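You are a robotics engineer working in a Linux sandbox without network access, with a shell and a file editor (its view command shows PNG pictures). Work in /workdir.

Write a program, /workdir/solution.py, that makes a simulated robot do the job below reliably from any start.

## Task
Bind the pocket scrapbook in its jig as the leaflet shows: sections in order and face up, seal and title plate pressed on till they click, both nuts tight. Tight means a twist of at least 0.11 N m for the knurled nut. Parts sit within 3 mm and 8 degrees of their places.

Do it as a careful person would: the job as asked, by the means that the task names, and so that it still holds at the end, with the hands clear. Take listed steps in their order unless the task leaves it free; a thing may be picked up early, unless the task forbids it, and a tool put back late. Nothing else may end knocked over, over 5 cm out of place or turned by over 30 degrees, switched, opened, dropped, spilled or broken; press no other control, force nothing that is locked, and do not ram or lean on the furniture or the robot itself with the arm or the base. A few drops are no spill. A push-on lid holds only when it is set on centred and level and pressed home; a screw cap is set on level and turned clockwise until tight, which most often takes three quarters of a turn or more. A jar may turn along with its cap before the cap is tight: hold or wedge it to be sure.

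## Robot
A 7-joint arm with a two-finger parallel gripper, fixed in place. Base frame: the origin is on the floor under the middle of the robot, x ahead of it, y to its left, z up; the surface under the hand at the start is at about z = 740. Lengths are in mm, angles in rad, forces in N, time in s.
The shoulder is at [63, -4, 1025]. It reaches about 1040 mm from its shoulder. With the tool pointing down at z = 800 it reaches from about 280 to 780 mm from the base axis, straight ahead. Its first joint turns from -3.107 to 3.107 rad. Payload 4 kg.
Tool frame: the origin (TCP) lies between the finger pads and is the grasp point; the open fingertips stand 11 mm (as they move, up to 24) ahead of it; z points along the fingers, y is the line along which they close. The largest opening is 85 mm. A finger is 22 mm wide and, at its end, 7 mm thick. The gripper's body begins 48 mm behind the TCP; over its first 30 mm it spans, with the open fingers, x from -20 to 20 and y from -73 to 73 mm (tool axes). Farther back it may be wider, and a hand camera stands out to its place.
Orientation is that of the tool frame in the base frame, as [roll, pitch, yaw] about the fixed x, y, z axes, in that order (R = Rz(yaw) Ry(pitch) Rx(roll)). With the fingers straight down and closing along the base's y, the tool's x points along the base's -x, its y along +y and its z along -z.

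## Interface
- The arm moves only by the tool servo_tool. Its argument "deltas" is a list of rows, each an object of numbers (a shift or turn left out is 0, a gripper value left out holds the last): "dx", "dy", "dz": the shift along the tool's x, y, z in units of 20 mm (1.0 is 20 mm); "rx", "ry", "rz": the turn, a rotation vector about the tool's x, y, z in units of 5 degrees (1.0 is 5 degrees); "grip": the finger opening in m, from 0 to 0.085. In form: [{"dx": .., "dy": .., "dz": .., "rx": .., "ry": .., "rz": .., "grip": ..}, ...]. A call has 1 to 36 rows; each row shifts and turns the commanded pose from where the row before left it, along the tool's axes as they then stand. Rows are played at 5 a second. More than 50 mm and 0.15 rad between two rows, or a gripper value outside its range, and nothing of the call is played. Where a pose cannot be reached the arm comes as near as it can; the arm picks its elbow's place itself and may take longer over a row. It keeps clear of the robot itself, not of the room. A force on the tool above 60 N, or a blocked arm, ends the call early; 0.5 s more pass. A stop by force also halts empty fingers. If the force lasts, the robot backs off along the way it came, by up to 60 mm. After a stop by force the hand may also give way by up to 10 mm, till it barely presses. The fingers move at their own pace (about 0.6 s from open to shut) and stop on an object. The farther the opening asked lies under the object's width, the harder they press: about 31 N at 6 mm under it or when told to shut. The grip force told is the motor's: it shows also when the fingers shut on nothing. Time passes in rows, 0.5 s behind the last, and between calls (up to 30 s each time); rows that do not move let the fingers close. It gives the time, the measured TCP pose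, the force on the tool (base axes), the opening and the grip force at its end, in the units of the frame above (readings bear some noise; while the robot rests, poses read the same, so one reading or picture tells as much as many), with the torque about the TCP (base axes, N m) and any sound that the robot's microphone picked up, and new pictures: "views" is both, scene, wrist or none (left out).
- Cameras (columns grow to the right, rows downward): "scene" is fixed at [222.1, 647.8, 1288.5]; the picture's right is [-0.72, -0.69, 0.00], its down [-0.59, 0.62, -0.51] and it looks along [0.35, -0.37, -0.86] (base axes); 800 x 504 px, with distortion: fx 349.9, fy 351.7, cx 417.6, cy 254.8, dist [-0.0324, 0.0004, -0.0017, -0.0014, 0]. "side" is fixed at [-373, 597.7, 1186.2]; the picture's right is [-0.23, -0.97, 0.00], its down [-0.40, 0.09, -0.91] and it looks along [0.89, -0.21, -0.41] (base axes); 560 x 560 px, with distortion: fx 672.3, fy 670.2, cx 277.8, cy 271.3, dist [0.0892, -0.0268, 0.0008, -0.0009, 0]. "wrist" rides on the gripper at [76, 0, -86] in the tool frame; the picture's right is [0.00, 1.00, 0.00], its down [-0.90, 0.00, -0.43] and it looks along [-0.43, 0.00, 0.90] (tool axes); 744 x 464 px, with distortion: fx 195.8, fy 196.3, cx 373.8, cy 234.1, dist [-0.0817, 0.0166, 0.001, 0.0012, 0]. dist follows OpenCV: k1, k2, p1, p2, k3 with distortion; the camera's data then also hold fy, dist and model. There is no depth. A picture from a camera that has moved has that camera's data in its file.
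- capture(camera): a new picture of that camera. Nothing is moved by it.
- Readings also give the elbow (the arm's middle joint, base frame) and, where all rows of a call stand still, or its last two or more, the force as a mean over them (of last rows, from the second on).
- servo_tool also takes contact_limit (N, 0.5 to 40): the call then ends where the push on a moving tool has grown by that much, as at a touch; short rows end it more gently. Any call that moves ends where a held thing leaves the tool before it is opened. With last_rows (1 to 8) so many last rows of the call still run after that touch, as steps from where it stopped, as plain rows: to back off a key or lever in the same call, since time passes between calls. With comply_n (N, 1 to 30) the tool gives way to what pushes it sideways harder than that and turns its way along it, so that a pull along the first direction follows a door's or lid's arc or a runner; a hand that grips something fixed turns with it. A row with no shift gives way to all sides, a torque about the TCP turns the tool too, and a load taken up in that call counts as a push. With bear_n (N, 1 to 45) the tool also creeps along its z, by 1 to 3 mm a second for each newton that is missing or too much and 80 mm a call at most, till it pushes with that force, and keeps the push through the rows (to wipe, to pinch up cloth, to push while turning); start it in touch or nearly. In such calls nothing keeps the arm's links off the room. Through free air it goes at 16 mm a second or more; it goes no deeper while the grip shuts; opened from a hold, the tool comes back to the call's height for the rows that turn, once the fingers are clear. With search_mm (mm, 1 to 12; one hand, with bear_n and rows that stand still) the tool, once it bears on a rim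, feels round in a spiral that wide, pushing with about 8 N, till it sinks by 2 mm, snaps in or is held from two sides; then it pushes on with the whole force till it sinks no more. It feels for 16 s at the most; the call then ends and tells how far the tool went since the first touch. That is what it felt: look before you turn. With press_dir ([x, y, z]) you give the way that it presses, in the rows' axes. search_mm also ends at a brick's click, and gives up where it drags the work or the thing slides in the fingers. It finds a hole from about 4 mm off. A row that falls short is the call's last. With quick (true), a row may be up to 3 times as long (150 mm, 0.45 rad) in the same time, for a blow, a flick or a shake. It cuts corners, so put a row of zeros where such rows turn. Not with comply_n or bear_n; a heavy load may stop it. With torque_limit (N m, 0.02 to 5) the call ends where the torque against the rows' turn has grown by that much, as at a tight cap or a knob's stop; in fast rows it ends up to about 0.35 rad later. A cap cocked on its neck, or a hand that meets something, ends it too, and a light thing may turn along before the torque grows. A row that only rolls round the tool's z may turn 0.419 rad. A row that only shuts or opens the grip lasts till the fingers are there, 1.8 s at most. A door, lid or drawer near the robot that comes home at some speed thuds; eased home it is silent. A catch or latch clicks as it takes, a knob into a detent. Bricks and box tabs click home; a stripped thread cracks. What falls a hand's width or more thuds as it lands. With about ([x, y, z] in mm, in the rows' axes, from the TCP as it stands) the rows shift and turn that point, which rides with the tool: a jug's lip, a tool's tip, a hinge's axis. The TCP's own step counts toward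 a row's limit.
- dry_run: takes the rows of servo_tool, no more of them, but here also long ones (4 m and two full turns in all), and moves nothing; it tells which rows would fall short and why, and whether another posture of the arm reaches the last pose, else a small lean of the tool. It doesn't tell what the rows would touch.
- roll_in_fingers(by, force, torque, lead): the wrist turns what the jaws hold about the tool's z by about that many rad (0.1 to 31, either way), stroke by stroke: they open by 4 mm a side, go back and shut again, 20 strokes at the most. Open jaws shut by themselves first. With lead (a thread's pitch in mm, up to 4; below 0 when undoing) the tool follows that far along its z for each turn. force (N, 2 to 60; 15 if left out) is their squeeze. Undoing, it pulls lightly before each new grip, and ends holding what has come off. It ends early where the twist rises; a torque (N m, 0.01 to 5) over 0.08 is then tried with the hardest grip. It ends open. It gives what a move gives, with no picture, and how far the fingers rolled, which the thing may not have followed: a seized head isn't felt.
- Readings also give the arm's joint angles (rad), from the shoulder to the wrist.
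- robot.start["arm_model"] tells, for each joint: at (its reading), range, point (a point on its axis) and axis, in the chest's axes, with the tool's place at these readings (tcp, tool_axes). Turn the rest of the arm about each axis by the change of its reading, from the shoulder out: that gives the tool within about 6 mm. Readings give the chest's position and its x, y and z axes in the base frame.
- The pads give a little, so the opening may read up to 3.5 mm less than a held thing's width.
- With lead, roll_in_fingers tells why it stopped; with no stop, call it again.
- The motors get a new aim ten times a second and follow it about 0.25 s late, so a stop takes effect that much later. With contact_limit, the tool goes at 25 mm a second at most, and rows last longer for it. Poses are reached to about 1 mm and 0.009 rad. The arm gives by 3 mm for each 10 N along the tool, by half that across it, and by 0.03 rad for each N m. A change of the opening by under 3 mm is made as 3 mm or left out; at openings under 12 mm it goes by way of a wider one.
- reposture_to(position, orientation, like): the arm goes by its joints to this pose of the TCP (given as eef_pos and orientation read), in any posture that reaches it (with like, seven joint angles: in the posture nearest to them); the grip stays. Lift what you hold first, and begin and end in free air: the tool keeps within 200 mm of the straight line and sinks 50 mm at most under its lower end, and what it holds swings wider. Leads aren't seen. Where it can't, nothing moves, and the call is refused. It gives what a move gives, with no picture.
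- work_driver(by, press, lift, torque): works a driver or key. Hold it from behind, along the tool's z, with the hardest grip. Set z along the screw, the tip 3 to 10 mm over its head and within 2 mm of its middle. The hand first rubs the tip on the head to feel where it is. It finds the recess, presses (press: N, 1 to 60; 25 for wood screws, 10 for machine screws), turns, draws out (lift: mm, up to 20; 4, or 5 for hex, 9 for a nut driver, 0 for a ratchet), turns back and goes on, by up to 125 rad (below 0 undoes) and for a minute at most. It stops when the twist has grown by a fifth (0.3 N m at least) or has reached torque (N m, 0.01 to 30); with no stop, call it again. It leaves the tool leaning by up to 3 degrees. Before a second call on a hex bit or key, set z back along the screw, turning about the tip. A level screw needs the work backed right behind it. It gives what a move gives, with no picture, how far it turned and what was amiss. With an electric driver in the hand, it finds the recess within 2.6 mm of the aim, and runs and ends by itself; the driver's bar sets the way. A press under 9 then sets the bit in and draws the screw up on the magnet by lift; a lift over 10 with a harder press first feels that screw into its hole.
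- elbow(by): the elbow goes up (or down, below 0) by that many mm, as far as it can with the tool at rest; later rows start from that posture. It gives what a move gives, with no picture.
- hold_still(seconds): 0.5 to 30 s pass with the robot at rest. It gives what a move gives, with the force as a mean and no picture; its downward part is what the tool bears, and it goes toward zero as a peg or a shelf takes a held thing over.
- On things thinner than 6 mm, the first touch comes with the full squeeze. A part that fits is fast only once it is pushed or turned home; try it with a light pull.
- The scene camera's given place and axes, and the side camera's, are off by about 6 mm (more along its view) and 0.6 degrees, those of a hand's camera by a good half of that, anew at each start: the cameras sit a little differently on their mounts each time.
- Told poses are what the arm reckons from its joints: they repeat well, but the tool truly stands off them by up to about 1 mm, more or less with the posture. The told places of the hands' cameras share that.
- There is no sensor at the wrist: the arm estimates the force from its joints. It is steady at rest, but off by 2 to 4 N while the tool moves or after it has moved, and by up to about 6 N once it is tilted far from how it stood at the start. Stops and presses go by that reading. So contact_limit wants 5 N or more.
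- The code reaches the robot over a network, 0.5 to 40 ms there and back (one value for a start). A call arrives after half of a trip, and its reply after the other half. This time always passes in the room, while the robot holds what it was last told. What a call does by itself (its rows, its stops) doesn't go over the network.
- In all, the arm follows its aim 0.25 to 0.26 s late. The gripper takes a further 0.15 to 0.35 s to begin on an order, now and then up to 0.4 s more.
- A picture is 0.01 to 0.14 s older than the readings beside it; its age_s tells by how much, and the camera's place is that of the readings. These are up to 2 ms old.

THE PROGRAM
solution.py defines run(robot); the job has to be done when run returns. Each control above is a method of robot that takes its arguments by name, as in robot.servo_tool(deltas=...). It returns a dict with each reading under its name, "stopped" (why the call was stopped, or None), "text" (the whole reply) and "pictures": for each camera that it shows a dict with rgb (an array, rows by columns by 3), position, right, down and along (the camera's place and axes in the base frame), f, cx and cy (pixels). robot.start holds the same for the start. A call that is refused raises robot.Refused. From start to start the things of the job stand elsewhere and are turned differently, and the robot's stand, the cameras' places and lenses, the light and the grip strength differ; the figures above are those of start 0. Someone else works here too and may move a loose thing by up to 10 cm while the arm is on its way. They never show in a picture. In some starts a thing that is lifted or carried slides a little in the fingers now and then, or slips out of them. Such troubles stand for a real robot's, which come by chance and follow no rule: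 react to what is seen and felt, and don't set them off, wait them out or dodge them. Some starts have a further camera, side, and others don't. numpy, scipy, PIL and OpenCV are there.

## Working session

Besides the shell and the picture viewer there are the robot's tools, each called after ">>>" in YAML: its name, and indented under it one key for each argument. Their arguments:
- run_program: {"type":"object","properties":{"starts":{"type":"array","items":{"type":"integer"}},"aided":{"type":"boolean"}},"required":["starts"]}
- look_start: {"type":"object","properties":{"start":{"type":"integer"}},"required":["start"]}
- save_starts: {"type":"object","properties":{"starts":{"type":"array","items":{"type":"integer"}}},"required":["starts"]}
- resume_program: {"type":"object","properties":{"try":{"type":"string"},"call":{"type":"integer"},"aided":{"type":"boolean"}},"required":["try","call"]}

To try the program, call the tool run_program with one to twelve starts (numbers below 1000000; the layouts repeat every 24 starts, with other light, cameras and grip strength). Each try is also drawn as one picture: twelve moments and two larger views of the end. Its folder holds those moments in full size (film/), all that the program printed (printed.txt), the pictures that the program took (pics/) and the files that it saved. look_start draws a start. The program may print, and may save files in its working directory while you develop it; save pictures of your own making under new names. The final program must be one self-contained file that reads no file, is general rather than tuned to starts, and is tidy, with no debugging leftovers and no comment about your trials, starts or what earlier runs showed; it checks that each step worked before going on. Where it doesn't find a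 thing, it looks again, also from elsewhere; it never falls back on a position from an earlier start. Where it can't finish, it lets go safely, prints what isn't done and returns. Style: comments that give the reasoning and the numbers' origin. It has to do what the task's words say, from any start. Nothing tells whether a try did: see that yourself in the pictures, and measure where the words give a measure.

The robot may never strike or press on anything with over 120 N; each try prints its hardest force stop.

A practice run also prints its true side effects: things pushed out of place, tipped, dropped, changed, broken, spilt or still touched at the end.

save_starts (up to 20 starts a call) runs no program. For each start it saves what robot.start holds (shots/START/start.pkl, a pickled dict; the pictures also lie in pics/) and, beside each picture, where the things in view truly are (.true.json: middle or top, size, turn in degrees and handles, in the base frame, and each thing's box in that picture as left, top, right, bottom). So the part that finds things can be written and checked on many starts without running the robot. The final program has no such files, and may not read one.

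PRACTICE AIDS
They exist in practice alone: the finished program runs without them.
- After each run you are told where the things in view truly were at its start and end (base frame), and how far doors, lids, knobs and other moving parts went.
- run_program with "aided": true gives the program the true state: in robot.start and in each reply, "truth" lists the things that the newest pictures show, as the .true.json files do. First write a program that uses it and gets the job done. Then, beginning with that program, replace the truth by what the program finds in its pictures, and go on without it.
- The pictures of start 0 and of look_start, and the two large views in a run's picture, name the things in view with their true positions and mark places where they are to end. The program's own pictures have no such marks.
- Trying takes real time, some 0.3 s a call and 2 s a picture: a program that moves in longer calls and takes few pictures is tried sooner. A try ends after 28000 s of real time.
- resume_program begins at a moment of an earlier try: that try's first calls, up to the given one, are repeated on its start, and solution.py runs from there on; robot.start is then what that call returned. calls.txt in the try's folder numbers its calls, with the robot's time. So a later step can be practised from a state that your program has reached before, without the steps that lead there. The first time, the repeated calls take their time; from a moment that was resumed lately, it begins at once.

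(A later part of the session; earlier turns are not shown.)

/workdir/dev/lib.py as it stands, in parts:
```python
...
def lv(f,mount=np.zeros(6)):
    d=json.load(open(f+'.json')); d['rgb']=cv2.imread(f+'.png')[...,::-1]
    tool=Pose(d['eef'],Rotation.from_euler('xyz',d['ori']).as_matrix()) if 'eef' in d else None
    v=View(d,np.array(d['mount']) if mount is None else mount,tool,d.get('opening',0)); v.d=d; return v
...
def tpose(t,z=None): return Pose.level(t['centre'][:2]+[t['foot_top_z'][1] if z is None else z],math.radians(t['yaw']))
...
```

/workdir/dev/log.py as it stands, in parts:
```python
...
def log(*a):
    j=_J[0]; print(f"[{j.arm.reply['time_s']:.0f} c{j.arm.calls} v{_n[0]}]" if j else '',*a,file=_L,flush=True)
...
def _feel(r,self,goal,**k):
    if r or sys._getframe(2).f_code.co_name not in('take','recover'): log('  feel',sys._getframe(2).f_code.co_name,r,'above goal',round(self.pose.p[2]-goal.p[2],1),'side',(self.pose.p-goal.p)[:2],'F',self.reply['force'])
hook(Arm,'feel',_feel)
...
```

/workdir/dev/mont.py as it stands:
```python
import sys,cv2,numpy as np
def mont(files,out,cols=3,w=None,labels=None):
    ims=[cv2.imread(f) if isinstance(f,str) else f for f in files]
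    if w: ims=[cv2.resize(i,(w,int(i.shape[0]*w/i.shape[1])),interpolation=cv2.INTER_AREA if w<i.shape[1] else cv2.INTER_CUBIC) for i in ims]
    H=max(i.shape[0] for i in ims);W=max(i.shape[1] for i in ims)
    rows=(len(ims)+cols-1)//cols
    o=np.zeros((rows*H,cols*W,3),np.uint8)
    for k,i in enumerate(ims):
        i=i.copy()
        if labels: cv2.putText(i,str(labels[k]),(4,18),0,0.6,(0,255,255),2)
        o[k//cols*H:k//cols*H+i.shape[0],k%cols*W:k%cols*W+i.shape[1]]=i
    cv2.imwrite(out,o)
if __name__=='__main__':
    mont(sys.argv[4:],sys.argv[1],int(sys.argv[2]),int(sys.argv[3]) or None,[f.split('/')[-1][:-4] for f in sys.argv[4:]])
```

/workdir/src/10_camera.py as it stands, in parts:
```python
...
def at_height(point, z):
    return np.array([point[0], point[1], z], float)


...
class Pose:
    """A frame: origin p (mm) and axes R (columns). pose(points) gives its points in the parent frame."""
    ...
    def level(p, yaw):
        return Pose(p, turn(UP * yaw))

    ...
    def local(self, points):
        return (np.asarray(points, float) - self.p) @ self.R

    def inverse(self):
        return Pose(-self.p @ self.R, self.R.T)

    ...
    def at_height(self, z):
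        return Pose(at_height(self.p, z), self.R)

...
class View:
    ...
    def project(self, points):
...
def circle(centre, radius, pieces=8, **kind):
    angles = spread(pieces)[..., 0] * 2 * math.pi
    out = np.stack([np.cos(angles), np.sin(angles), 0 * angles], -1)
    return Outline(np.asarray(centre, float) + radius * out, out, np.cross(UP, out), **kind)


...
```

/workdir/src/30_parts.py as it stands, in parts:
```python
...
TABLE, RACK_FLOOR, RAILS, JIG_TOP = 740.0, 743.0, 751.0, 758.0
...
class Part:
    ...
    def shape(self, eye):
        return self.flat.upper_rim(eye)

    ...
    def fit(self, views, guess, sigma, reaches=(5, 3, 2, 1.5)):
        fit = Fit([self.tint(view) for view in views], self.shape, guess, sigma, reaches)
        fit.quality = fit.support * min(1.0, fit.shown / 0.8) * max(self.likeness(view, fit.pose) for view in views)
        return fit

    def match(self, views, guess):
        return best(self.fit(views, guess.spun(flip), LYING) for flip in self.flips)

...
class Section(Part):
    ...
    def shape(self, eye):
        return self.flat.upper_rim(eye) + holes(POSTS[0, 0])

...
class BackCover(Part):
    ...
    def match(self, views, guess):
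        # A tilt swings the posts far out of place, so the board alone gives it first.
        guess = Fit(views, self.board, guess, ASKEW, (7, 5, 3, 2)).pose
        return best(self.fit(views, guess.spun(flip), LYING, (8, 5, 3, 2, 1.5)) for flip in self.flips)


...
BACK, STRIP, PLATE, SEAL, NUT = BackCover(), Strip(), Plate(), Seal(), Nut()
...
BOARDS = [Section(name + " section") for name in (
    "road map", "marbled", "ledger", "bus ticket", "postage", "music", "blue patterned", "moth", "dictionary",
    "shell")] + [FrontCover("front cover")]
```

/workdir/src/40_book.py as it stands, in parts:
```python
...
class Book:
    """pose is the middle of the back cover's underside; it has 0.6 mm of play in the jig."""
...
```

View /workdir/view/a.png

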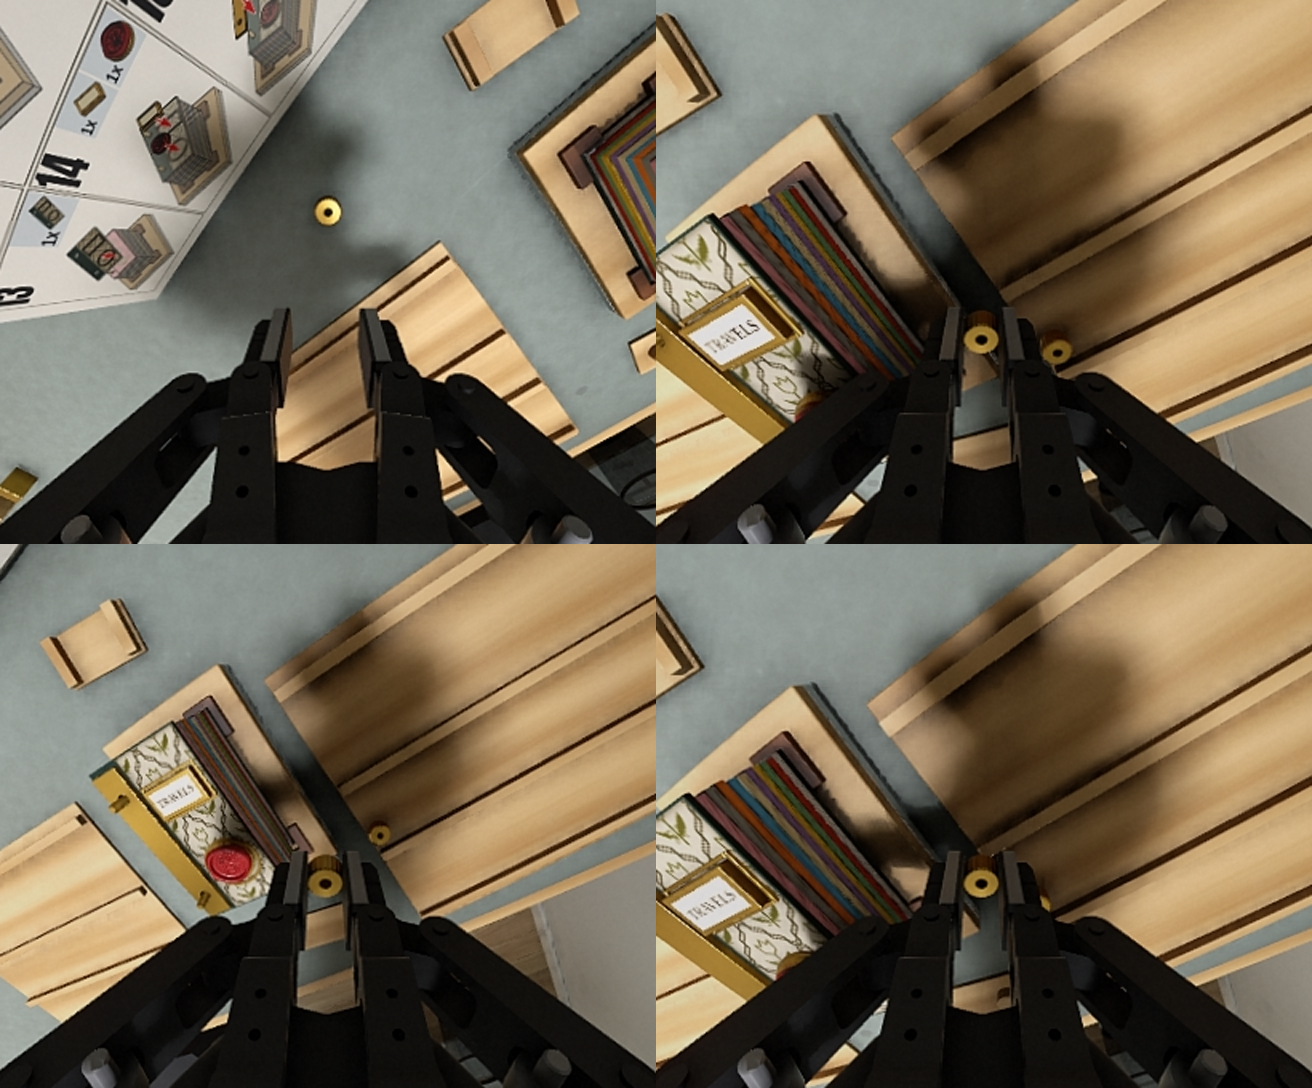

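```bash
cd /workdir; for s in 0 2 4 7 1 29; do echo "### $s"; grep -E "==|feel (slide_on|lay_back|screw_on|press_on)|SETBACK|PUSH|REFIND" runs/023_start$s/log.txt | sed -E 's/^\[([0-9]+) c[0-9]+ v[0-9]+\] +//; s/ cpu [0-9]+//; s/== thread /\n/; s/== /\n/; s/ section//; s/feel [a-z_]+ //; s/above goal //; s/ F \[.*//; s/side //; s/False/-/; s/True/T/; s/SETBACK stopped in row [0-9]+: the held.*/SLIP/; s/  +/ /g' | tr '\n' '|' | sed 's/||/\n/g' | cut -c1-330; echo; done
```

```text
### 0
|find_jig
lay_back_cover|T 4.1 [0.25 0.48]
new
road map|- -0.4 [ 0.06 -0.34]|- -0.1 [ 0.36 -0.74]
marbled|T 9.1 [-0.04 0.32]|- -0.3 [ 0.26 -0.12]|T 18.9 [1.96 0.08]|PUSH DOWN|PUSH DOWN|PUSH DOWN|SETBACK the marbled doesn't lie flat in the book|- -0.3 [ 0.24 -0.47]|- -0.2 [ 0.44 -0.37]
ledger|T 9.5 [0.16 0.14]|T 10.5 [0.43 0.24]|- -0.7 [-0.3 0.16]|- -0.4 [-0.1 0.26]
bus ticket|- 0.1 [0.11 0.52]|- 0.3 [-0.49 0.52]
postage|- 0.5 [0.25 0.33]|- 0.5 [ 0.65 -0.57]
music|- -0.1 [-0.14 0.39]|- -0.2 [0.46 0.09]
blue patterned|T 10.7 [ 0.25 -0.17]|T 10.1 [-0.07 -0.28]|- -0.5 [-0.28 0.73]|- 0.6 [-0.38 0.53]
moth|T 9.6 [0.23 0.26]|T 11.0 [-0.22 0.17]|- -0.7 [-0.35 -0.23]|- 0.2 [-0.25 0.37]
dictionary|- -0.3 [ 0.44 -0.03]|- 0.1 [0.04 0.37]
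shell|- -0.1 [0. 0.09]|- -0.6 [0.3 0.49]
front cover|T 8.2 [-0.28 0.39]|- -0.1 [0.2 0.25]|- -0.1 [0.1 0.15]
press_on title plate|T 3.9 [0.05 0.02]
press_on seal|T 5.4 [0.41 0.49]
brass strip|REFIND BOOK|T 4.5 [ 0.1 -0.06]|- -0.0 [0.17 0.3 ]|- 0.7 [0.17 0.3 ]
screw_on|T 5.4 [-0.37 -0.09]|SLIP|- 1.7 [-0.17 -0.65]|REFIND BOOK|REFIND BOOK|REFIND BOOK|SETBACK the book is not in sight|REFIND BOOK|REFIND BOOK|- 0.2 [ 0.11 -0.08]|SLIP|REFIND BOOK|REFIND BOOK|REFIND BOOK|SETBACK the book is not in sight|REFIND BOOK|REFIND BOOK|REFIND BOOK|SETBACK the book is not in sight|REFIND BOOK|REFIND B
rise 60|

### 2
|find_jig
lay_back_cover|REFIND BOOK|T 4.9 [-0.23 0.14]
new
road map|- -0.1 [-0.01 -0.29]|- -0.3 [-0.41 0.31]
marbled|- 0.1 [0.66 0.18]|- 0.2 [-0.04 -0.62]
ledger|- -0.2 [-0.65 0.32]|- -0.3 [-0.25 0.02]
bus ticket|- -0.3 [-0.04 -0.37]|- 0.3 [ 0.16 -0.07]
postage|SLIP|REFIND BOOK|T 10.3 [-0.12 0.33]|T 10.3 [ 0.14 -0.73]|REFIND BOOK|- -0.1 [-0.04 0.1 ]|- -0.1 [-0.14 -0.1 ]
music|- 0.1 [0.42 0.18]|- -0.8 [-0.08 0.08]
blue patterned|- 0.1 [ 0.3 -0.05]|- -0.4 [0. 0.45]
moth|- 0.1 [0.57 0.37]|- 1.0 [-0.13 -0.03]|PUSH DOWN
dictionary|- -0.5 [ 0.45 -0.07]|- -0.6 [0.05 0.43]
shell|- 0.2 [-0.49 0.18]|- -0.7 [0.31 0.28]
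front cover|- 0.0 [0.23 0.01]|- -0.5 [0.33 0.21]|PUSH DOWN
press_on title plate|SETBACK found no way to take the title plate|SETBACK found no way to take the title plate|SETBACK found no way to take the title plate|SETBACK found no way to take the title plate|SETBACK the fingers don't get round the title plate|SETBACK the fingers don't get round the title plate|SETBACK found no way to t
rise 60|

### 4
|find_jig
lay_back_cover|T 4.9 [-0.06 -0.16]
new
road map|- -0.2 [ 0.34 -0.01]|- 0.4 [-0.16 -0.21]
marbled|SLIP|- -0.6 [-0.14 0.11]|T 1.4 [-0.84 -0.09]
ledger|- -0.4 [-0.13 0.13]|- 0.0 [0.07 0.23]
bus ticket|- -0.2 [-0.14 0.17]|- -0.4 [-0.24 0.27]
postage|- -0.3 [ 0.02 -0.2 ]|- 0.5 [ 0.12 -0.3 ]
music|- -0.0 [-0.65 -0.37]|- 0.0 [-0.25 -0.27]
blue patterned|- -0.1 [ 0.2 -0.17]|- -0.1 [-0.2 0.33]
moth|- 0.1 [-0.45 -0.32]|- -0.2 [-0.15 -0.02]
dictionary|- -0.5 [0.44 0.03]|- -0.4 [-0.36 0.33]
shell|- -0.1 [-0.44 0.22]|- 0.1 [-0.14 0.02]
front cover|- -0.2 [-0.37 -0.05]|- 0.0 [ 0.03 -0.15]
press_on title plate|T 3.0 [0.34 0.18]
press_on seal|T 4.9 [ 0.34 -0.02]
brass strip|REFIND BOOK|T 7.1 [ 0.43 -0.51]|SLIP|- -0.7 [-0.11 -0.16]|- 0.3 [0.19 0.14]
screw_on|T 5.9 [-0.17 0.08]|T 4.8 [-0.24 -0.46]|T 4.9 [ 0.16 -0.16]|T 5.2 [ 0.19 -0.24]|SLIP|T 5.3 [0.31 0.18]|T 5.5 [ 0.29 -0.03]|T 5.6 [ 0.34 -0.21]|T 5.9 [-0.15 -0.21]|T 6.0 [ 0.4 -0.06]|T 4.8 [ 0.17 -0.19]|SETBACK the nut doesn't go onto its post|T 5.2 [ 0.42 -0.23]|T 5.3 [-0.3 -0.18]|T 3.6 [ 0.27 -0.02]
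screw_on|SETBACK the nut is not in sight|SETBACK the nut is not in sight|SETBACK the nut is not in sight|SETBACK the nut is not in sight|SETBACK the nut is not in sight|SETBACK the nut is not in sight|SETBACK the nut is not in sight|SETBACK the nut is not in sight
rise 60|

### 7
|find_jig
lay_back_cover|T 4.5 [0.38 0.65]
new
road map|- -0.6 [0.19 0.17]|- 0.4 [ 0.19 -0.33]
marbled|T 10.8 [0.25 0.2 ]|- 0.1 [ 0.25 -0.22]|- 0.4 [0.05 0.08]
ledger|- -0.4 [0.26 0.3 ]|- -0.2 [0.16 0. ]
bus ticket|T 10.9 [-0.04 0.58]|- -0.4 [ 0.41 -0.38]|- 0.1 [ 0.41 -0.18]
postage|- 0.2 [ 0.66 -0.1 ]|T 14.7 [1.46 0.7 ]|PUSH DOWN|PUSH DOWN|PUSH DOWN|SETBACK the postage doesn't lie flat in the book|T 10.0 [0.62 0.01]|T 10.5 [ 0.29 -0. ]|T 7.5 [ 0.11 -0.55]|- -0.4 [-0.27 -0.14]|- -0.2 [-0.07 -0.74]
music|- -0.6 [0.19 0.4 ]|- 0.0 [-0.31 0.5 ]
blue patterned|- 0.3 [ 0.05 -0.31]|- 0.3 [0.15 0.29]
moth|T 9.6 [ 0.48 -0.05]|T 10.8 [-0.06 0.06]|T 10.0 [-0.06 -0.21]|T 7.9 [-0.11 0.01]|T 7.3 [0.12 0.34]|- -0.6 [0.07 0.16]|- 0.1 [-0.43 -0.24]
dictionary|- -0.4 [0.17 0.2 ]|- -0.4 [-0.13 -0.5 ]
shell|- 0.4 [-0.24 0.6 ]|- 0.2 [-0.14 0.4 ]
front cover|- 0.2 [-0.31 0.08]|- -0.4 [ 0.39 -0.02]
press_on title plate|- 3.6 [0.84 0.21]
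press_on seal|SETBACK found no way to take the seal|T 4.8 [ 0.4 -0.02]
brass strip|SLIP|- -0.4 [ 0.07 -0.18]|- 0.1 [0.37 0.12]
screw_on|SETBACK found no way to take the nut|SETBACK found no way to take the nut|SETBACK found no way to take the nut|SETBACK found no way to take the nut|SETBACK found no way to take the nut|SETBACK found no way to take the nut|T 5.7 [-0.13 -0. ]|REFIND BOOK|- 1.1 [-0.13 -0.35]|REFIND BOOK|REFIND BOOK|REFIND BOOK|SETBACK the 
rise 60|

### 1
|find_jig
lay_back_cover|T 4.5 [ 0.02 -0.12]
new
road map|- 0.3 [-0.4 -0.13]|- 0.2 [-0.3 0.27]
marbled|- 0.3 [ 0.33 -0.09]|- -0.1 [ 0.03 -0.09]
ledger|- 0.0 [-0.15 -0.66]|- -0.0 [ 0.35 -0.36]
bus ticket|- 0.4 [-0. -0.38]|- -0.4 [-0.2 -0.68]
postage|- 0.3 [-0.1 0.76]|T 13.7 [-0. -0.14]
music|- 0.2 [-0.42 0.32]|- -0.5 [-0.02 -0.38]
blue patterned|- 0.0 [-0.14 0.03]|- -0.4 [0.06 0.43]
moth|- 0.1 [ 0.29 -0.11]|- 0.0 [-0.01 -0.41]
dictionary|- 0.3 [ 0.23 -0.28]|- -0.4 [ 0.53 -0.28]
shell|- -0.1 [-0.27 0.1 ]|- 0.0 [-0.37 -0.2 ]
front cover|- -0.2 [-0.32 -0.11]|- 0.2 [-0.42 0.09]
press_on title plate|T 2.9 [-0.05 -0.31]|REFIND BOOK|REFIND BOOK|REFIND BOOK|SETBACK the book is not in sight|- 2.2 [0.04 0.62]
press_on seal|SETBACK found no way to take the seal|SETBACK found no way to take the seal|REFIND BOOK|T 5.5 [0.5 0.38]
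brass strip|- -0.1 [0.31 0.33]|- 0.2 [0.41 0.23]|PUSH DOWN
screw_on|- 1.8 [ 0.6 -0.59]|SETBACK stopped in row 36: the arm was blocked (hand on something outside); the commanded pose is now the measured one|SETBACK stopped in row 4: the force on the tool passed its limit at 65 N (the readings are from after the stop); the commanded pose is now the measured one|SETBACK stopped in row 6: t
rise 60|

### 29
|find_jig
lay_back_cover|REFIND BOOK|REFIND BOOK|REFIND BOOK|SETBACK the book is not in sight|SETBACK found no free place for the back cover|SETBACK found no free place for the back cover|SETBACK found no free place for the back cover|SETBACK the back cover sits askew in the fingers|SETBACK found no free place for the back cover|SETBACK f
new
road map|- -0.4 [-0.01 0.28]|- -1.0 [-0.91 -0.32]
marbled|- 0.6 [-0.46 0.33]|- -0.4 [-0.16 0.13]
ledger|- -0.1 [-0.27 0.03]|- 0.1 [-0.17 0.03]
bus ticket|- -0.4 [-0.47 -0.1 ]|- -0.4 [ 0.13 -0. ]|PUSH DOWN
postage|REFIND BOOK|- -0.1 [-0.13 -0.06]|- 0.0 [0.27 0.14]
music|SETBACK the music is not in sight|SETBACK the music is not in sight|SETBACK the music is not in sight|SETBACK the music is not in sight|SETBACK the music is not in sight|SETBACK the music is not in sight|SETBACK the music is not in sight|SETBACK the music is not in sight
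rise 60|
```

```bash
cd /workdir; awk '/== screw_on/{f=1} f' runs/023_start4/log.txt | head -75 | cut -c1-200; cat runs/023_start4/printed.txt | tail -5; ls runs/023_start4 | grep -v "^v"
```

```text
[750 c529 v168] == screw_on cpu 58
[752 c531 v169]   note nut []
[754 c533 v170]   note nut [('(129.2,-184.5,749.5 y90.1 t0.7)', 0.92), ('(123.4,-178.9,759.8 y90.1 t0.8)', 0.87)]
[758 c535 v171]   note nut [('(127.2,-184.5,744.7 y90.1 t0.2)', 0.92)]
[759 c537 v172]   measure q 0.74 (128.0,-183.5,750.6 y90.1 t0.0) from (127.2,-184.5,744.7 y90.1 t0.2)
[760 c538 v172]  grasp nut (128.0,-183.5,750.6 y90.1 t0.0) side 300 cost 0.0 lean [0. 0.] roll 6 doubt 1.7 w 0.1
[764 c541 v172]   grip 6 14.8 [0.9, 0.2, -0.8]
[765 c543 v173]   hold [-0.41  0.97 -0.  ] [0.17 0.14 0.11] sup 0.86 op 14.8
[768 c545 v174]   book (-0.1,0.8,758.0 y0.6 t0.0)
[782 c548 v175]   hold [-0.02  0.91  0.06] [0.18 0.14 0.11] sup 0.96 op 14.8
[785 c551 v175]   feel screw_on True above goal 5.9 side [-0.17  0.08] F [-0.7, 0.1, 1.8]
[798 c555 v176]   book (0.0,0.7,757.9 y0.4 t0.0)
[810 c558 v177]   hold [-0.24  1.62  0.2 ] [0.18 0.14 0.11] sup 0.96 op 14.8
[814 c561 v177]   feel screw_on True above goal 4.8 side [-0.24 -0.46] F [-0.3, 0.2, 1.5]
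[829 c565 v178]   book (-0.1,0.8,758.1 y0.4 t0.0)
[842 c568 v179]   hold [-0.23  1.78  0.39] [0.19 0.14 0.11] sup 0.94 op 14.8
[846 c571 v179]   feel screw_on True above goal 4.9 side [ 0.16 -0.16] F [0.9, -0.1, 2.4]
[859 c575 v180]   book (-0.1,0.7,758.0 y0.4 t0.0)
[872 c578 v181]   hold [-0.34  1.53  0.47] [0.19 0.14 0.11] sup 0.96 op 14.8
[875 c580 v181]   feel screw_on True above goal 5.2 side [ 0.19 -0.24] F [1.0, 0.5, 1.6]
[884 c582 v181] STOP stopped in row 36: the held thing left the tool; the commanded pose is now the measured one (-103.9,-134.8,794.9 y45.2 t0.3) [0.5, -1.5, 0.0] 6.0
[884 c582 v181] SETBACK stopped in row 36: the held thing left the tool; the commanded pose is now the measured one
[890 c585 v182]   note nut []
[890 c585 v182]   FORGET nut (123.4,-178.9,759.8 y90.1 t0.8)
[893 c587 v183]   note nut []
[895 c589 v184]   note nut []
[898 c591 v185]   note nut []
[901 c593 v186]   note nut [('(-110.7,-128.2,752.6 y90.1 t0.2)', 0.59), ('(-118.9,-124.6,763.9 y90.1 t0.1)', 0.53)]
[905 c595 v187]   note nut []
[905 c595 v187]   FORGET nut (-110.7,-128.2,752.6 y90.1 t0.2)
[906 c597 v188]   note nut []
[906 c597 v188]   FORGET nut (-118.9,-124.6,763.9 y90.1 t0.1)
[909 c599 v189]   note nut []
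[911 c601 v190]   note nut []
[913 c603 v191]   note nut []
[917 c605 v192]   note nut []
[919 c607 v193]   note nut [('(-405.2,113.0,748.8 y90.1 t0.3)', 0.77)]
[924 c609 v194]   note nut [('(-407.0,112.9,746.5 y90.1 t0.1)', 0.8)]
[925 c611 v195]   measure q 0.74 (-406.5,113.2,748.4 y90.1 t0.6) from (-407.0,112.9,746.5 y90.1 t0.1)
[927 c612 v195]  grasp nut (-406.5,113.2,748.4 y90.1 t0.6) side 270 cost 10.0 lean [ -0. -10.] roll -93 doubt 4.1 w 0.1
[930 c615 v195]   grip 6 14.8 [-0.3, -0.2, 4.1]
[932 c617 v196]   hold [-0.1   1.71 -2.08] [0.39 0.2  0.05] sup 0.89 op 14.8
[938 c619 v196]   feel set_aside True above goal 2.0 side [0.08 0.04] F [2.3, 1.1, 2.3]
[940 c621 v196]  set aside at (-288.2,60.8,753.5 y36.2 t0.0)
[945 c623 v197]   note nut [('(-286.7,55.7,745.9 y90.1 t0.6)', 0.86)]
[947 c625 v198]   note nut [('(-287.1,55.1,741.7 y90.1 t0.2)', 0.93)]
[948 c627 v199]   measure q 0.6 (-286.6,57.0,753.5 y90.1 t0.0) from (-287.1,55.1,741.7 y90.1 t0.2)
[949 c628 v199]  grasp nut (-286.6,57.0,753.5 y90.1 t0.0) side 345 cost 0.0 lean [-0.  0.] roll -4 doubt 1.4 w 0.1
[953 c631 v199]   grip 6 15.1 [1.0, -0.5, 0.3]
[954 c633 v200]   hold [-1.2   1.25  0.4 ] [ 0.02 -0.3   0.07] sup 0.86 op 15.1
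[961 c635 v201]   book (-0.1,0.9,758.0 y0.8 t0.0)
[973 c638 v202]   hold [-1.53  0.86  0.45] [ 0.02 -0.3   0.07] sup 0.96 op 14.8
[981 c645 v202]   feel screw_on True above goal 5.3 side [0.31 0.18] F [1.2, -0.4, 2.6]
[995 c649 v203]   book (0.0,0.7,757.9 y0.4 t0.0)
[1007 c652 v204]   hold [-1.45  0.84  0.56] [ 0.02 -0.3   0.07] sup 0.95 op 14.8
[1011 c655 v204]   feel screw_on True above goal 5.5 side [ 0.29 -0.03] F [1.0, 0.5, 2.5]
[1026 c659 v205]   book (-0.0,0.7,757.9 y0.3 t0.0)
[1040 c662 v206]   hold [-1.51  1.12  0.8 ] [ 0.02 -0.29  0.07] sup 0.93 op 14.8
[1042 c664 v206]   feel screw_on True above goal 5.6 side [ 0.34 -0.21] F [0.8, -0.6, 2.5]
[1056 c668 v207]   book (0.0,0.9,757.9 y0.4 t0.0)
[1069 c671 v208]   hold [-1.47  0.85  0.93] [ 0.02 -0.28  0.07] sup 0.94 op 14.8
[1072 c673 v208]   feel screw_on True above goal 5.9 side [-0.15 -0.21] F [0.0, 1.1, 1.8]
[1085 c677 v209]   book (-0.1,0.8,758.0 y0.7 t0.0)
[1096 c680 v210]   hold [-0.98  1.11  1.05] [ 0.02 -0.28  0.07] sup 0.95 op 14.8
[1100 c683 v210]   feel screw_on True above goal 6.0 side [ 0.4  -0.06] F [0.3, 0.0, 0.5]
[1114 c687 v211]   book (-0.1,1.2,758.0 y0.8 t0.0)
[1128 c690 v212]   hold [-1.05  0.99  1.2 ] [ 0.02 -0.28  0.07] sup 0.94 op 14.8
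[1132 c693 v212]   feel screw_on True above goal 4.8 side [ 0.17 -0.19] F [0.1, 0.4, 0.7]
[1133 c694 v212] SETBACK the nut doesn't go onto its post
[1143 c697 v212]   feel set_aside True above goal 3.8 side [ 0.42 -0.46] F [0.7, -0.2, 1.2]
[1145 c699 v212]  set aside at (-113.4,37.4,753.5 y-8.7 t0.0)
[1149 c701 v213]   note nut [('(-112.5,35.5,749.8 y90.1 t0.2)', 0.93)]
[1151 c703 v214]   note nut [('(-112.8,34.7,746.5 y90.1 t0.2)', 0.93)]
[1152 c705 v215]   measure q 0.65 (-113.5,33.3,740.3 y90.1 t0.3) from (-112.8,34.7,746.5 y90.1 t0.2)
[1153 c706 v215]  grasp nut (-113.5,33.3,740.3 y90.1 t0.3) side 330 cost 0.0 lean [ 0. -0.] roll 0 doubt 1.4 w 0.1
setback: the nut is not in sight
setback: the nut is not in sight
setback: the nut is not in sight
setback: the nut is not in sight
Not done: second nut
calls.txt
data.jsonl
film
film.png
log.txt
pics
printed.txt
solution.py
```

```bash
cd /workdir; cat > dev/t40.py <<'E'
from lib import *
def recs(run,kind=None,part=None):
    out=[]
    for l in open(f'/workdir/runs/{run}/data.jsonl'):
        d=json.loads(l)
        if (kind is None or d['kind']==kind) and (part is None or part in d['part']): out.append(d)
    return out
if __name__=='__main__':
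    ims=[]
    for run,names in (('023_start4',('v174','v176','v201','v203')),('023_start0',('v181','v186'))):
        for d in recs(run,'held','nut'):
            if d['view'][:4] in names:
                v=lv(f'/workdir/runs/{run}/'+d['view'],None); p=Pose(d['p'],d['R'])
                c=v.project(p.p).round().astype(int)
                im=v.rgb[c[1]-40:c[1]+25,c[0]-25:c[0]+25,::-1].astype(np.uint8)
                im=cv2.resize(im,None,fx=8,fy=8,interpolation=cv2.INTER_CUBIC)
                for q in v.project(p(NUT.shape(p.local(v.camera.p)).points.reshape(-1,3)[::3])):
                    cv2.circle(im,tuple((((q-[c[0]-25,c[1]-40]+.5)*8-.5)).round().astype(int)),1,(0,0,255),-1)
                ims.append(im)
    cv2.imwrite('/workdir/view/a.png',np.vstack([np.hstack(ims[:3]),np.hstack(ims[3:6])]))
E
cd dev; python t40.py
```

```text
(no output)
```

View /workdir/view/a.png

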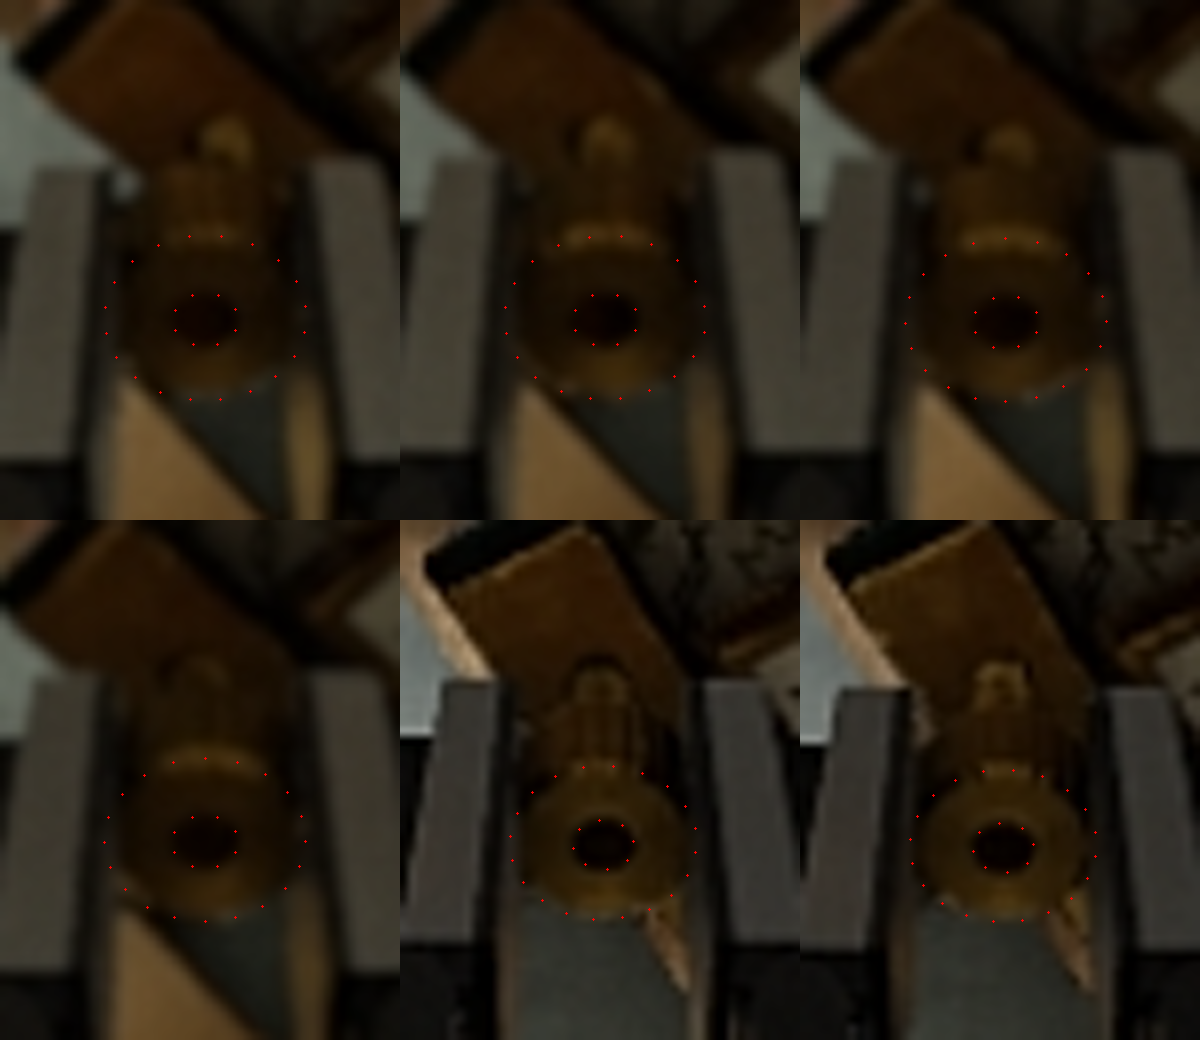

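```bash
cd /workdir; cat > dev/t41.py <<'E'
from t40 import *
import re
def views(run):
    return sorted(f[:-4] for f in glob.glob(f'/workdir/runs/{run}/v*.png'))
def steps(run):
    out=[]
    for l in open(f'/workdir/runs/{run}/log.txt'):
        m=re.match(r'\[(\d+) c(\d+) v(\d+)\] == (\w+) (.*?) ?cpu',l)
        if m: out.append((int(m[3]),m[4],m[5]))
    return out
def calpose(run):
    for l in open(f'/workdir/runs/{run}/log.txt'):
        m=re.search(r'cal True \[(.*?)\] (\S+) \[(.*)\]',l)
        if m: return Pose.level([float(x) for x in m[1].split()],math.radians(float(m[2]))),m[3]
if __name__=='__main__':
  for s in map(int,sys.argv[1:]):
    run=f'023_start{s}'; lay,mt=calpose(run); print(run,lay.p,mt); t=tr(s%24); j=[v for k,v in t.items() if 'jig' in k][0]
    print('true jig',lay.local(tpose(j).p),j['yaw']-math.degrees(lay.yaw))
    st=steps(run); vs=views(run); names={b.name:b for b in BOARDS}
    book=Book(lay); book.layers=[BACK]; g=lay
    for (v0,kind,name),(v1,_,_) in zip(st,st[1:]):
        if name not in names: continue
        seg=vs[v0:v1]; gate=[f for f in seg if 'approach' in f]; vb=[f for f in seg if 'view_book' in f][-2:]
        def ff(fs,blank=False):
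            V=[lv(f,None) for f in fs]
            f=book.fit(V,g); q=lay.inverse()@f.pose
            return f'{q.p[0]:5.1f},{q.p[1]:5.1f},{q.p[2]:5.1f} {math.degrees(q.yaw):5.1f} s{f.support:.2f}',f.pose
        a=ff(gate[-1:])[0]; book.layers.append(names[name]); b,p=ff(vb)
        print(f'{name[:6]:6s} gate {a} | top {ff(vb[:1])[0]} | side {ff(vb[1:])[0]} | both {b}')
        g=Pose.level(at_height(p.p,JIG_TOP),p.yaw)
E
cd dev; python t41.py 0 4
```

```text
023_start0 [425.36 470.73 758.  ] -0.27  1.57 -9.88 -0.    0.4  -0.1 
true jig [-0.36 -0.73  5.  ] 0.11999999999999997
road m gate  -0.5,  0.7,  0.2  -0.0 s0.89 | top   0.2,  0.1,  0.3   0.2 s0.88 | side   0.4,  0.2, -0.3   0.1 s0.67 | both   0.2,  0.2,  0.2   0.1 s0.79
marble gate  -0.1,  0.7, -0.5   0.5 s0.79 | top   0.2, -0.2, -0.2  -0.2 s0.83 | side   0.2,  0.0, -0.3   0.2 s0.70 | both   0.2, -0.1, -0.4  -0.1 s0.77
ledger gate   0.2,  0.7,  0.2   0.2 s0.86 | top   0.7, -0.5,  0.2  -0.4 s0.79 | side   0.6,  0.0,  0.3   0.2 s0.78 | both   0.8, -0.3,  0.2  -0.2 s0.78
bus ti gate   0.2, -0.1,  0.2   0.4 s0.85 | top   0.4, -0.3,  0.3  -0.0 s0.87 | side   0.2, -0.3,  0.0   0.4 s0.76 | both   0.3, -0.5,  0.0   0.1 s0.80
postag gate   0.1, -0.1,  0.5   0.2 s0.83 | top   0.2, -0.0,  0.5  -0.1 s0.83 | side   0.1, -0.0,  0.3   0.1 s0.78 | both   0.2, -0.1,  0.5  -0.0 s0.80
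music  gate   0.1,  0.2,  0.5   0.3 s0.92 | top   0.3, -0.6,  0.2   0.0 s0.76 | side   0.3, -0.5, -0.2   0.1 s0.80 | both   0.3, -0.6,  0.0   0.1 s0.78
blue p gate  -0.4,  0.2,  0.9   0.4 s0.88 | top   0.2, -1.0,  0.3  -0.1 s0.76 | side   0.3, -0.4, -0.1   0.2 s0.80 | both   0.3, -0.5,  0.2   0.1 s0.77
moth s gate  -0.8,  0.8,  0.7   0.8 s0.88 | top   0.0,  1.3,  0.3  -0.2 s0.72 | side   0.4,  0.2,  0.3   0.0 s0.79 | both   0.0,  1.0,  0.2   0.4 s0.71
dictio gate   0.1,  0.9,  0.6   0.2 s0.82 | top  -0.2,  0.3,  0.3   0.3 s0.80 | side  -0.1,  0.8,  0.6  -0.1 s0.78 | both  -0.1,  0.7,  0.7   0.2 s0.78
shell  gate  -0.8,  0.4,  0.2  -0.2 s0.82 | top   0.1,  0.2,  0.7   0.1 s0.81 | side   0.1, -0.1,  0.3   0.1 s0.86 | both   0.0, -0.1,  0.5   0.1 s0.83
front  gate  -0.2,  0.1,  0.5  -0.1 s0.89 | top   0.1,  0.2,  0.6   0.1 s0.90 | side  -0.2, -0.1,  0.0   0.1 s0.84 | both  -0.0, -0.1,  0.2   0.1 s0.85
023_start4 [ 469.89 -374.03  758.  ] -1.37  1.42  0.16  0.24  0.22  0.21
true jig [0.97 0.11 5.  ] 0.12999999999999545
road m gate  -0.8,  0.2, -0.2   0.2 s0.80 | top   0.2,  0.1,  0.5   0.1 s0.75 | side   0.4, -0.1,  0.2  -0.0 s0.67 | both   0.2, -0.0,  0.5   0.0 s0.71
marble gate  -0.8,  0.5,  0.7  -0.3 s0.79 | top  -0.4, -0.6, -0.4  -0.4 s0.68 | side  -0.5, -0.1,  0.5  -0.3 s0.57 | both  -0.3, -0.2, -0.1  -0.4 s0.61
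ledger gate  -0.7, -0.1,  0.3   0.4 s0.79 | top  -0.4, -0.7, -0.4  -0.5 s0.66 | side  -0.7, -0.1,  0.2  -0.2 s0.77 | both  -0.5, -0.3,  0.0  -0.3 s0.71
bus ti gate  -0.6, -0.1,  0.9   0.2 s0.77 | top  -0.7, -0.6, -0.3  -0.3 s0.68 | side  -0.1, -0.4,  0.0  -0.3 s0.66 | both  -0.5, -0.1, -0.0  -0.2 s0.65
postag gate  -0.7, -0.3,  1.2   0.2 s0.76 | top  -0.2, -0.2,  0.4  -0.3 s0.75 | side  -0.5,  0.0,  0.5   0.1 s0.70 | both  -0.2, -0.2,  0.5  -0.2 s0.71
music  gate  -0.4, -0.1,  0.8   0.1 s0.84 | top  -0.1,  0.0,  0.9  -0.0 s0.79 | side  -0.0,  0.1,  0.2   0.1 s0.74 | both  -0.1,  0.0,  0.7   0.0 s0.76
blue p gate  -0.4, -0.1,  0.7   0.2 s0.86 | top  -0.2,  0.0,  0.7  -0.1 s0.77 | side   0.1, -0.2,  0.4  -0.0 s0.82 | both  -0.2, -0.2,  0.9   0.0 s0.77
moth s gate  -0.4, -0.1,  0.7   0.1 s0.88 | top  -0.3, -0.4,  0.8   0.1 s0.74 | side  -0.1, -0.3,  0.3  -0.0 s0.72 | both  -0.3, -0.2,  0.6  -0.0 s0.72
dictio gate  -0.3, -0.2,  1.0   0.3 s0.74 | top  -0.2, -0.1,  0.8   0.6 s0.67 | side   0.3, -0.1, -0.2   0.1 s0.63 | both  -0.2,  0.2,  0.7   0.4 s0.62
shell  gate  -0.4, -0.0,  0.7   0.2 s0.72 | top   0.0,  0.3,  0.6   0.4 s0.72 | side  -0.3, -0.2,  0.4  -0.1 s0.73 | both  -0.1, -0.3,  0.3   0.3 s0.73
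front  gate  -0.4, -0.2,  0.3   0.3 s0.75 | top   0.2,  0.1,  0.0   0.1 s0.83 | side   0.1,  0.1,  0.3   0.3 s0.78 | both   0.2,  0.1,  0.1   0.1 s0.80
```

```bash
cd /workdir; for s in 0 4; do awk '/== thread road/{f=1} /== press_on/{f=0} f' runs/023_start$s/log.txt | grep -E "==|hold|book|feel slide" | sed -E 's/^\[([0-9]+) c[0-9]+ v[0-9]+\] +//; s/ cpu [0-9]+//; s/== thread /\n/; s/ section//; s/feel [a-z_]+ //; s/above goal //; s/ side.*//; s/ sup.*//; s/False/-/; s/True/T/;  s/  +/ /g; s/ t0.0//' | tr '\n' '|' | sed 's/||/\n/g' | cut -c1-260; echo; done
```

```text
|road map|hold [ 0.25 -0.16 0.65] [-0.11 0.56 -0.08]|book (-0.3,0.6,758.6 y0.1)|hold [ 0.23 -0.78 0.01] [-0.01 0.21 -0.12]|- -0.4|- -0.1
marbled|hold [-0.14 -1.36 -0.11] [-0.6 0.21 0.18]|book (0.3,0.8,758.6 y-0.0)|hold [0.77 0.98 2.26] [ 0.75 0.21 -0.19]|T 9.1|book (0.3,1.0,758.6 y-0.1)|hold [1.68 1.58 0.85] [ 3.85 0.23 -0.97]|- -0.3|T 18.9|SETBACK the marbled doesn't lie flat in the book|hold 
ledger|hold [0.35 0.5 0.43] [-0.71 0.23 0.18]|book (0.2,-0.2,758.3 y0.0)|hold [1. 1.03 2.68] [ 1.6 0.09 -0.55]|T 9.5|book (0.1,0.2,758.1 y0.1)|hold [1.11 2.1 4.13] [ 3.44 0.23 -0.86]|T 10.5|book (0.1,0.6,758.1 y0.2)|hold [0.87 0.7 2.87] [ 4.54 -0.01 -0.33]|- -
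bus ticket|hold [0.49 0.03 0.56] [-0.17 -0.11 0.09]|book (0.7,0.0,758.9 y-0.1)|hold [0.68 1.05 2.6 ] [ 1.34 -0.16 -0.46]|- 0.1|- 0.3
postage|hold [ 0.39 0.12 -0.32] [ 0.26 -0.17 -0.02]|hold [0.42 0.48 1. ] [-0.67 0.44 0.15]|book (0.3,-0.1,758.6 y0.0)|hold [0.91 0.74 2.4 ] [ 1.54 0.35 -0.47]|- 0.5|- 0.5
music|hold [0.3 0.6 0.28] [-0.21 0.1 -0.08]|book (0.2,0.2,758.6 y0.1)|hold [0.78 1.21 1.95] [ 1.44 0.03 -0.62]|- -0.1|- -0.2
blue patterned|hold [0.44 0.21 1.06] [-0.72 0.08 -0.02]|book (0.1,0.0,759.1 y0.2)|hold [0.88 1.1 3.31] [ 1.43 0.29 -0.76]|T 10.7|book (0.1,0.1,758.6 y0.2)|hold [1.29 1.82 4.07] [ 2.13 0.36 -0.81]|T 10.1|book (-0.0,0.3,759.3 y0.3)|hold [0.63 0.98 3.68] [ 3.57 0
moth|hold [0.12 0.19 0.06] [-0.41 -0.02 -0.12]|book (0.2,-0.2,758.7 y0.1)|hold [0.94 1.68 2.71] [ 1.64 -0.09 -0.78]|T 9.6|book (0.2,0.2,758.7 y0.1)|hold [1.23 2.75 4.64] [ 3.04 0. -0.84]|T 11.0|book (-0.2,0.9,759.3 y0.4)|hold [0.5 0.06 0.96] [ 3.1 -0.22 -0.15]
dictionary|hold [ 0.62 -0.02 0.11] [-0.07 0.22 -0.11]|book (0.0,0.9,758.5 y0.4)|hold [0.15 0.04 0.05] [ 0.02 0.58 -0.14]|- -0.3|- 0.1
shell|hold [ 0.3 -0.31 0.36] [-0.23 0.25 0.08]|book (-0.1,0.6,758.8 y0.2)|hold [1.11 1.31 3.19] [ 1.85 0.13 -0.45]|- -0.1|- -0.6
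front cover|hold [ 0.42 -0.66 0.24] [0.31 0.05 0.12]|book (-0.0,0.1,758.7 y0.1)|hold [0.52 3.12 1.64] [-0.28 -1.71 0.03]|T 8.2|book (-0.0,0.1,758.7 y0.1)|hold [0.25 0.79 1.83] [ 0.06 -1.95 -0.02]|- -0.1|- -0.1|

|road map|hold [-0.77 0.78 0.83] [ 0.59 -0.1 0.2 ]|hold [-1.08 -0.2 0.51] [ 0.18 -0.08 -0.35]|book (-0.4,0.2,759.1 y0.1)|hold [-0.87 0.14 1.65] [ 1.29 -0.27 -0.88]|- -0.2|- 0.4
marbled|hold [-1.48 -1.48 -0.32] [-0.37 -0.41 -0.25]|book (0.1,0.0,758.7 y0.1)|hold [ 0.26 1.04 -2.47] [ 2.5 -0.1 -0.7]|hold [-0.81 0.39 -0.02] [-0.75 0.54 0.48]|book (-0.0,0.7,759.3 y0.1)|hold [-0.4 1.27 0.24] [ 0.5 0.05 -0.27]|- -0.6|T 1.4
ledger|hold [-1.03 0.46 0.96] [ 0.29 0.26 -0.43]|book (-0.3,-0.1,758.6 y-0.2)|hold [-0.58 0.23 1.21] [ 1.02 -0.14 -0.71]|- -0.4|- 0.0
bus ticket|hold [-1.08 -0.38 0.79] [-0.19 -0.32 -0.14]|book (-0.6,-0.1,758.3 y-0.1)|hold [-0.43 0.33 2.46] [ 1.34 -0.44 -0.53]|- -0.2|- -0.4
postage|hold [-1.18 0.98 -0.68] [ 0.62 -0.01 -0.34]|hold [-1.14 -0.04 0.17] [ 0.22 0.22 -0.24]|book (-0.6,-0.3,759.4 y-0.1)|hold [-0.94 -0.63 -0.55] [ 0.06 0.02 -0.14]|- -0.3|- 0.5
music|hold [-1.17 -0.44 0.43] [ 0.18 0.23 -0.31]|book (-0.3,-0.1,758.9 y-0.0)|hold [-0.85 -0.11 0.75] [ 0.8 0.02 -0.27]|- -0.0|- 0.0
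blue patterned|hold [-0.76 0.24 -0.21] [-0.4 0.41 -0.27]|book (-0.2,-0.1,758.9 y0.1)|hold [-1.17 0.77 -0.6 ] [-0.72 0.28 -0.3 ]|- -0.1|- -0.1
moth|hold [-0.99 0.05 1.05] [-0.19 -0.36 -0.14]|book (-0.2,-0.1,758.9 y0.0)|hold [-0.99 0.25 1.65] [ 0.74 -0.19 -0.73]|- 0.1|- -0.2
dictionary|hold [-0.57 0.71 -0.68] [ 1.37 -0.39 0.54]|hold [-1.08 0.49 0.05] [-0.04 -0.14 -0.1 ]|book (-0.4,-0.2,758.9 y0.1)|hold [-0.92 0.15 1.13] [ 1.07 -0.69 -0.45]|- -0.5|- -0.4
shell|hold [-1.43 -0.26 -0.09] [-0.58 -1.1 0.35]|book (-0.2,0.1,758.8 y0.4)|hold [-1.23 0.2 -3.4 ] [ 0.12 -0.06 -0.34]|- -0.1|- 0.1
front cover|hold [-1.06 -0.8 0.01] [-0.83 -0.55 0.26]|book (-0.1,-0.2,758.5 y0.3)|hold [-0.91 -0.43 0.63] [ 0.07 -1.64 -0.04]|- -0.2|- 0.0|
```

```bash
cd /workdir; for s in 0 2 4 29 1 7; do d=runs/023_start$s; echo $s $(stat -c %y $d/solution.py $d/v000*.png $d/v100*.png $d/log.txt $d/film.png 2>/dev/null| cut -c12-19) $(tail -1 $d/log.txt); done; grep "==" runs/023_start1/log.txt | tail -6;  grep "==" runs/023_start2/log.txt | tail -3
```

```text
0 04:32:55 04:32:56 04:37:02 04:44:45 00:00:00 [1344 c850 v259] END cpu 128
2 04:32:55 04:32:56 04:37:05 04:43:53 00:00:00 [1409 c842 v291] END cpu 125
4 04:33:02 04:33:04 04:36:42 04:46:39 00:00:00 [1712 c919 v304] END cpu 91
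29 04:32:55 04:32:56 04:37:15 04:44:18 00:00:00 [947 c479 v196] END cpu 301
1 04:32:55 04:32:56 04:36:47 05:49:22 00:00:00 [1366 c681 v217] END cpu 3807
7 04:33:03 04:33:04 04:36:58 04:44:34 00:00:00 [1452 c980 v348] END cpu 96
[487 c347 v111] == thread front cover cpu 40
[517 c372 v118] == press_on title plate cpu 42
[633 c453 v143] == press_on seal cpu 51
[768 c547 v184] == thread brass strip cpu 62
[827 c581 v194] == screw_on cpu 65
[1334 c680 v217] == rise 60 cpu 3807
[638 c426 v130] == thread front cover cpu 52
[675 c458 v139] == press_on title plate cpu 53
[1408 c841 v291] == rise 60 cpu 125
```

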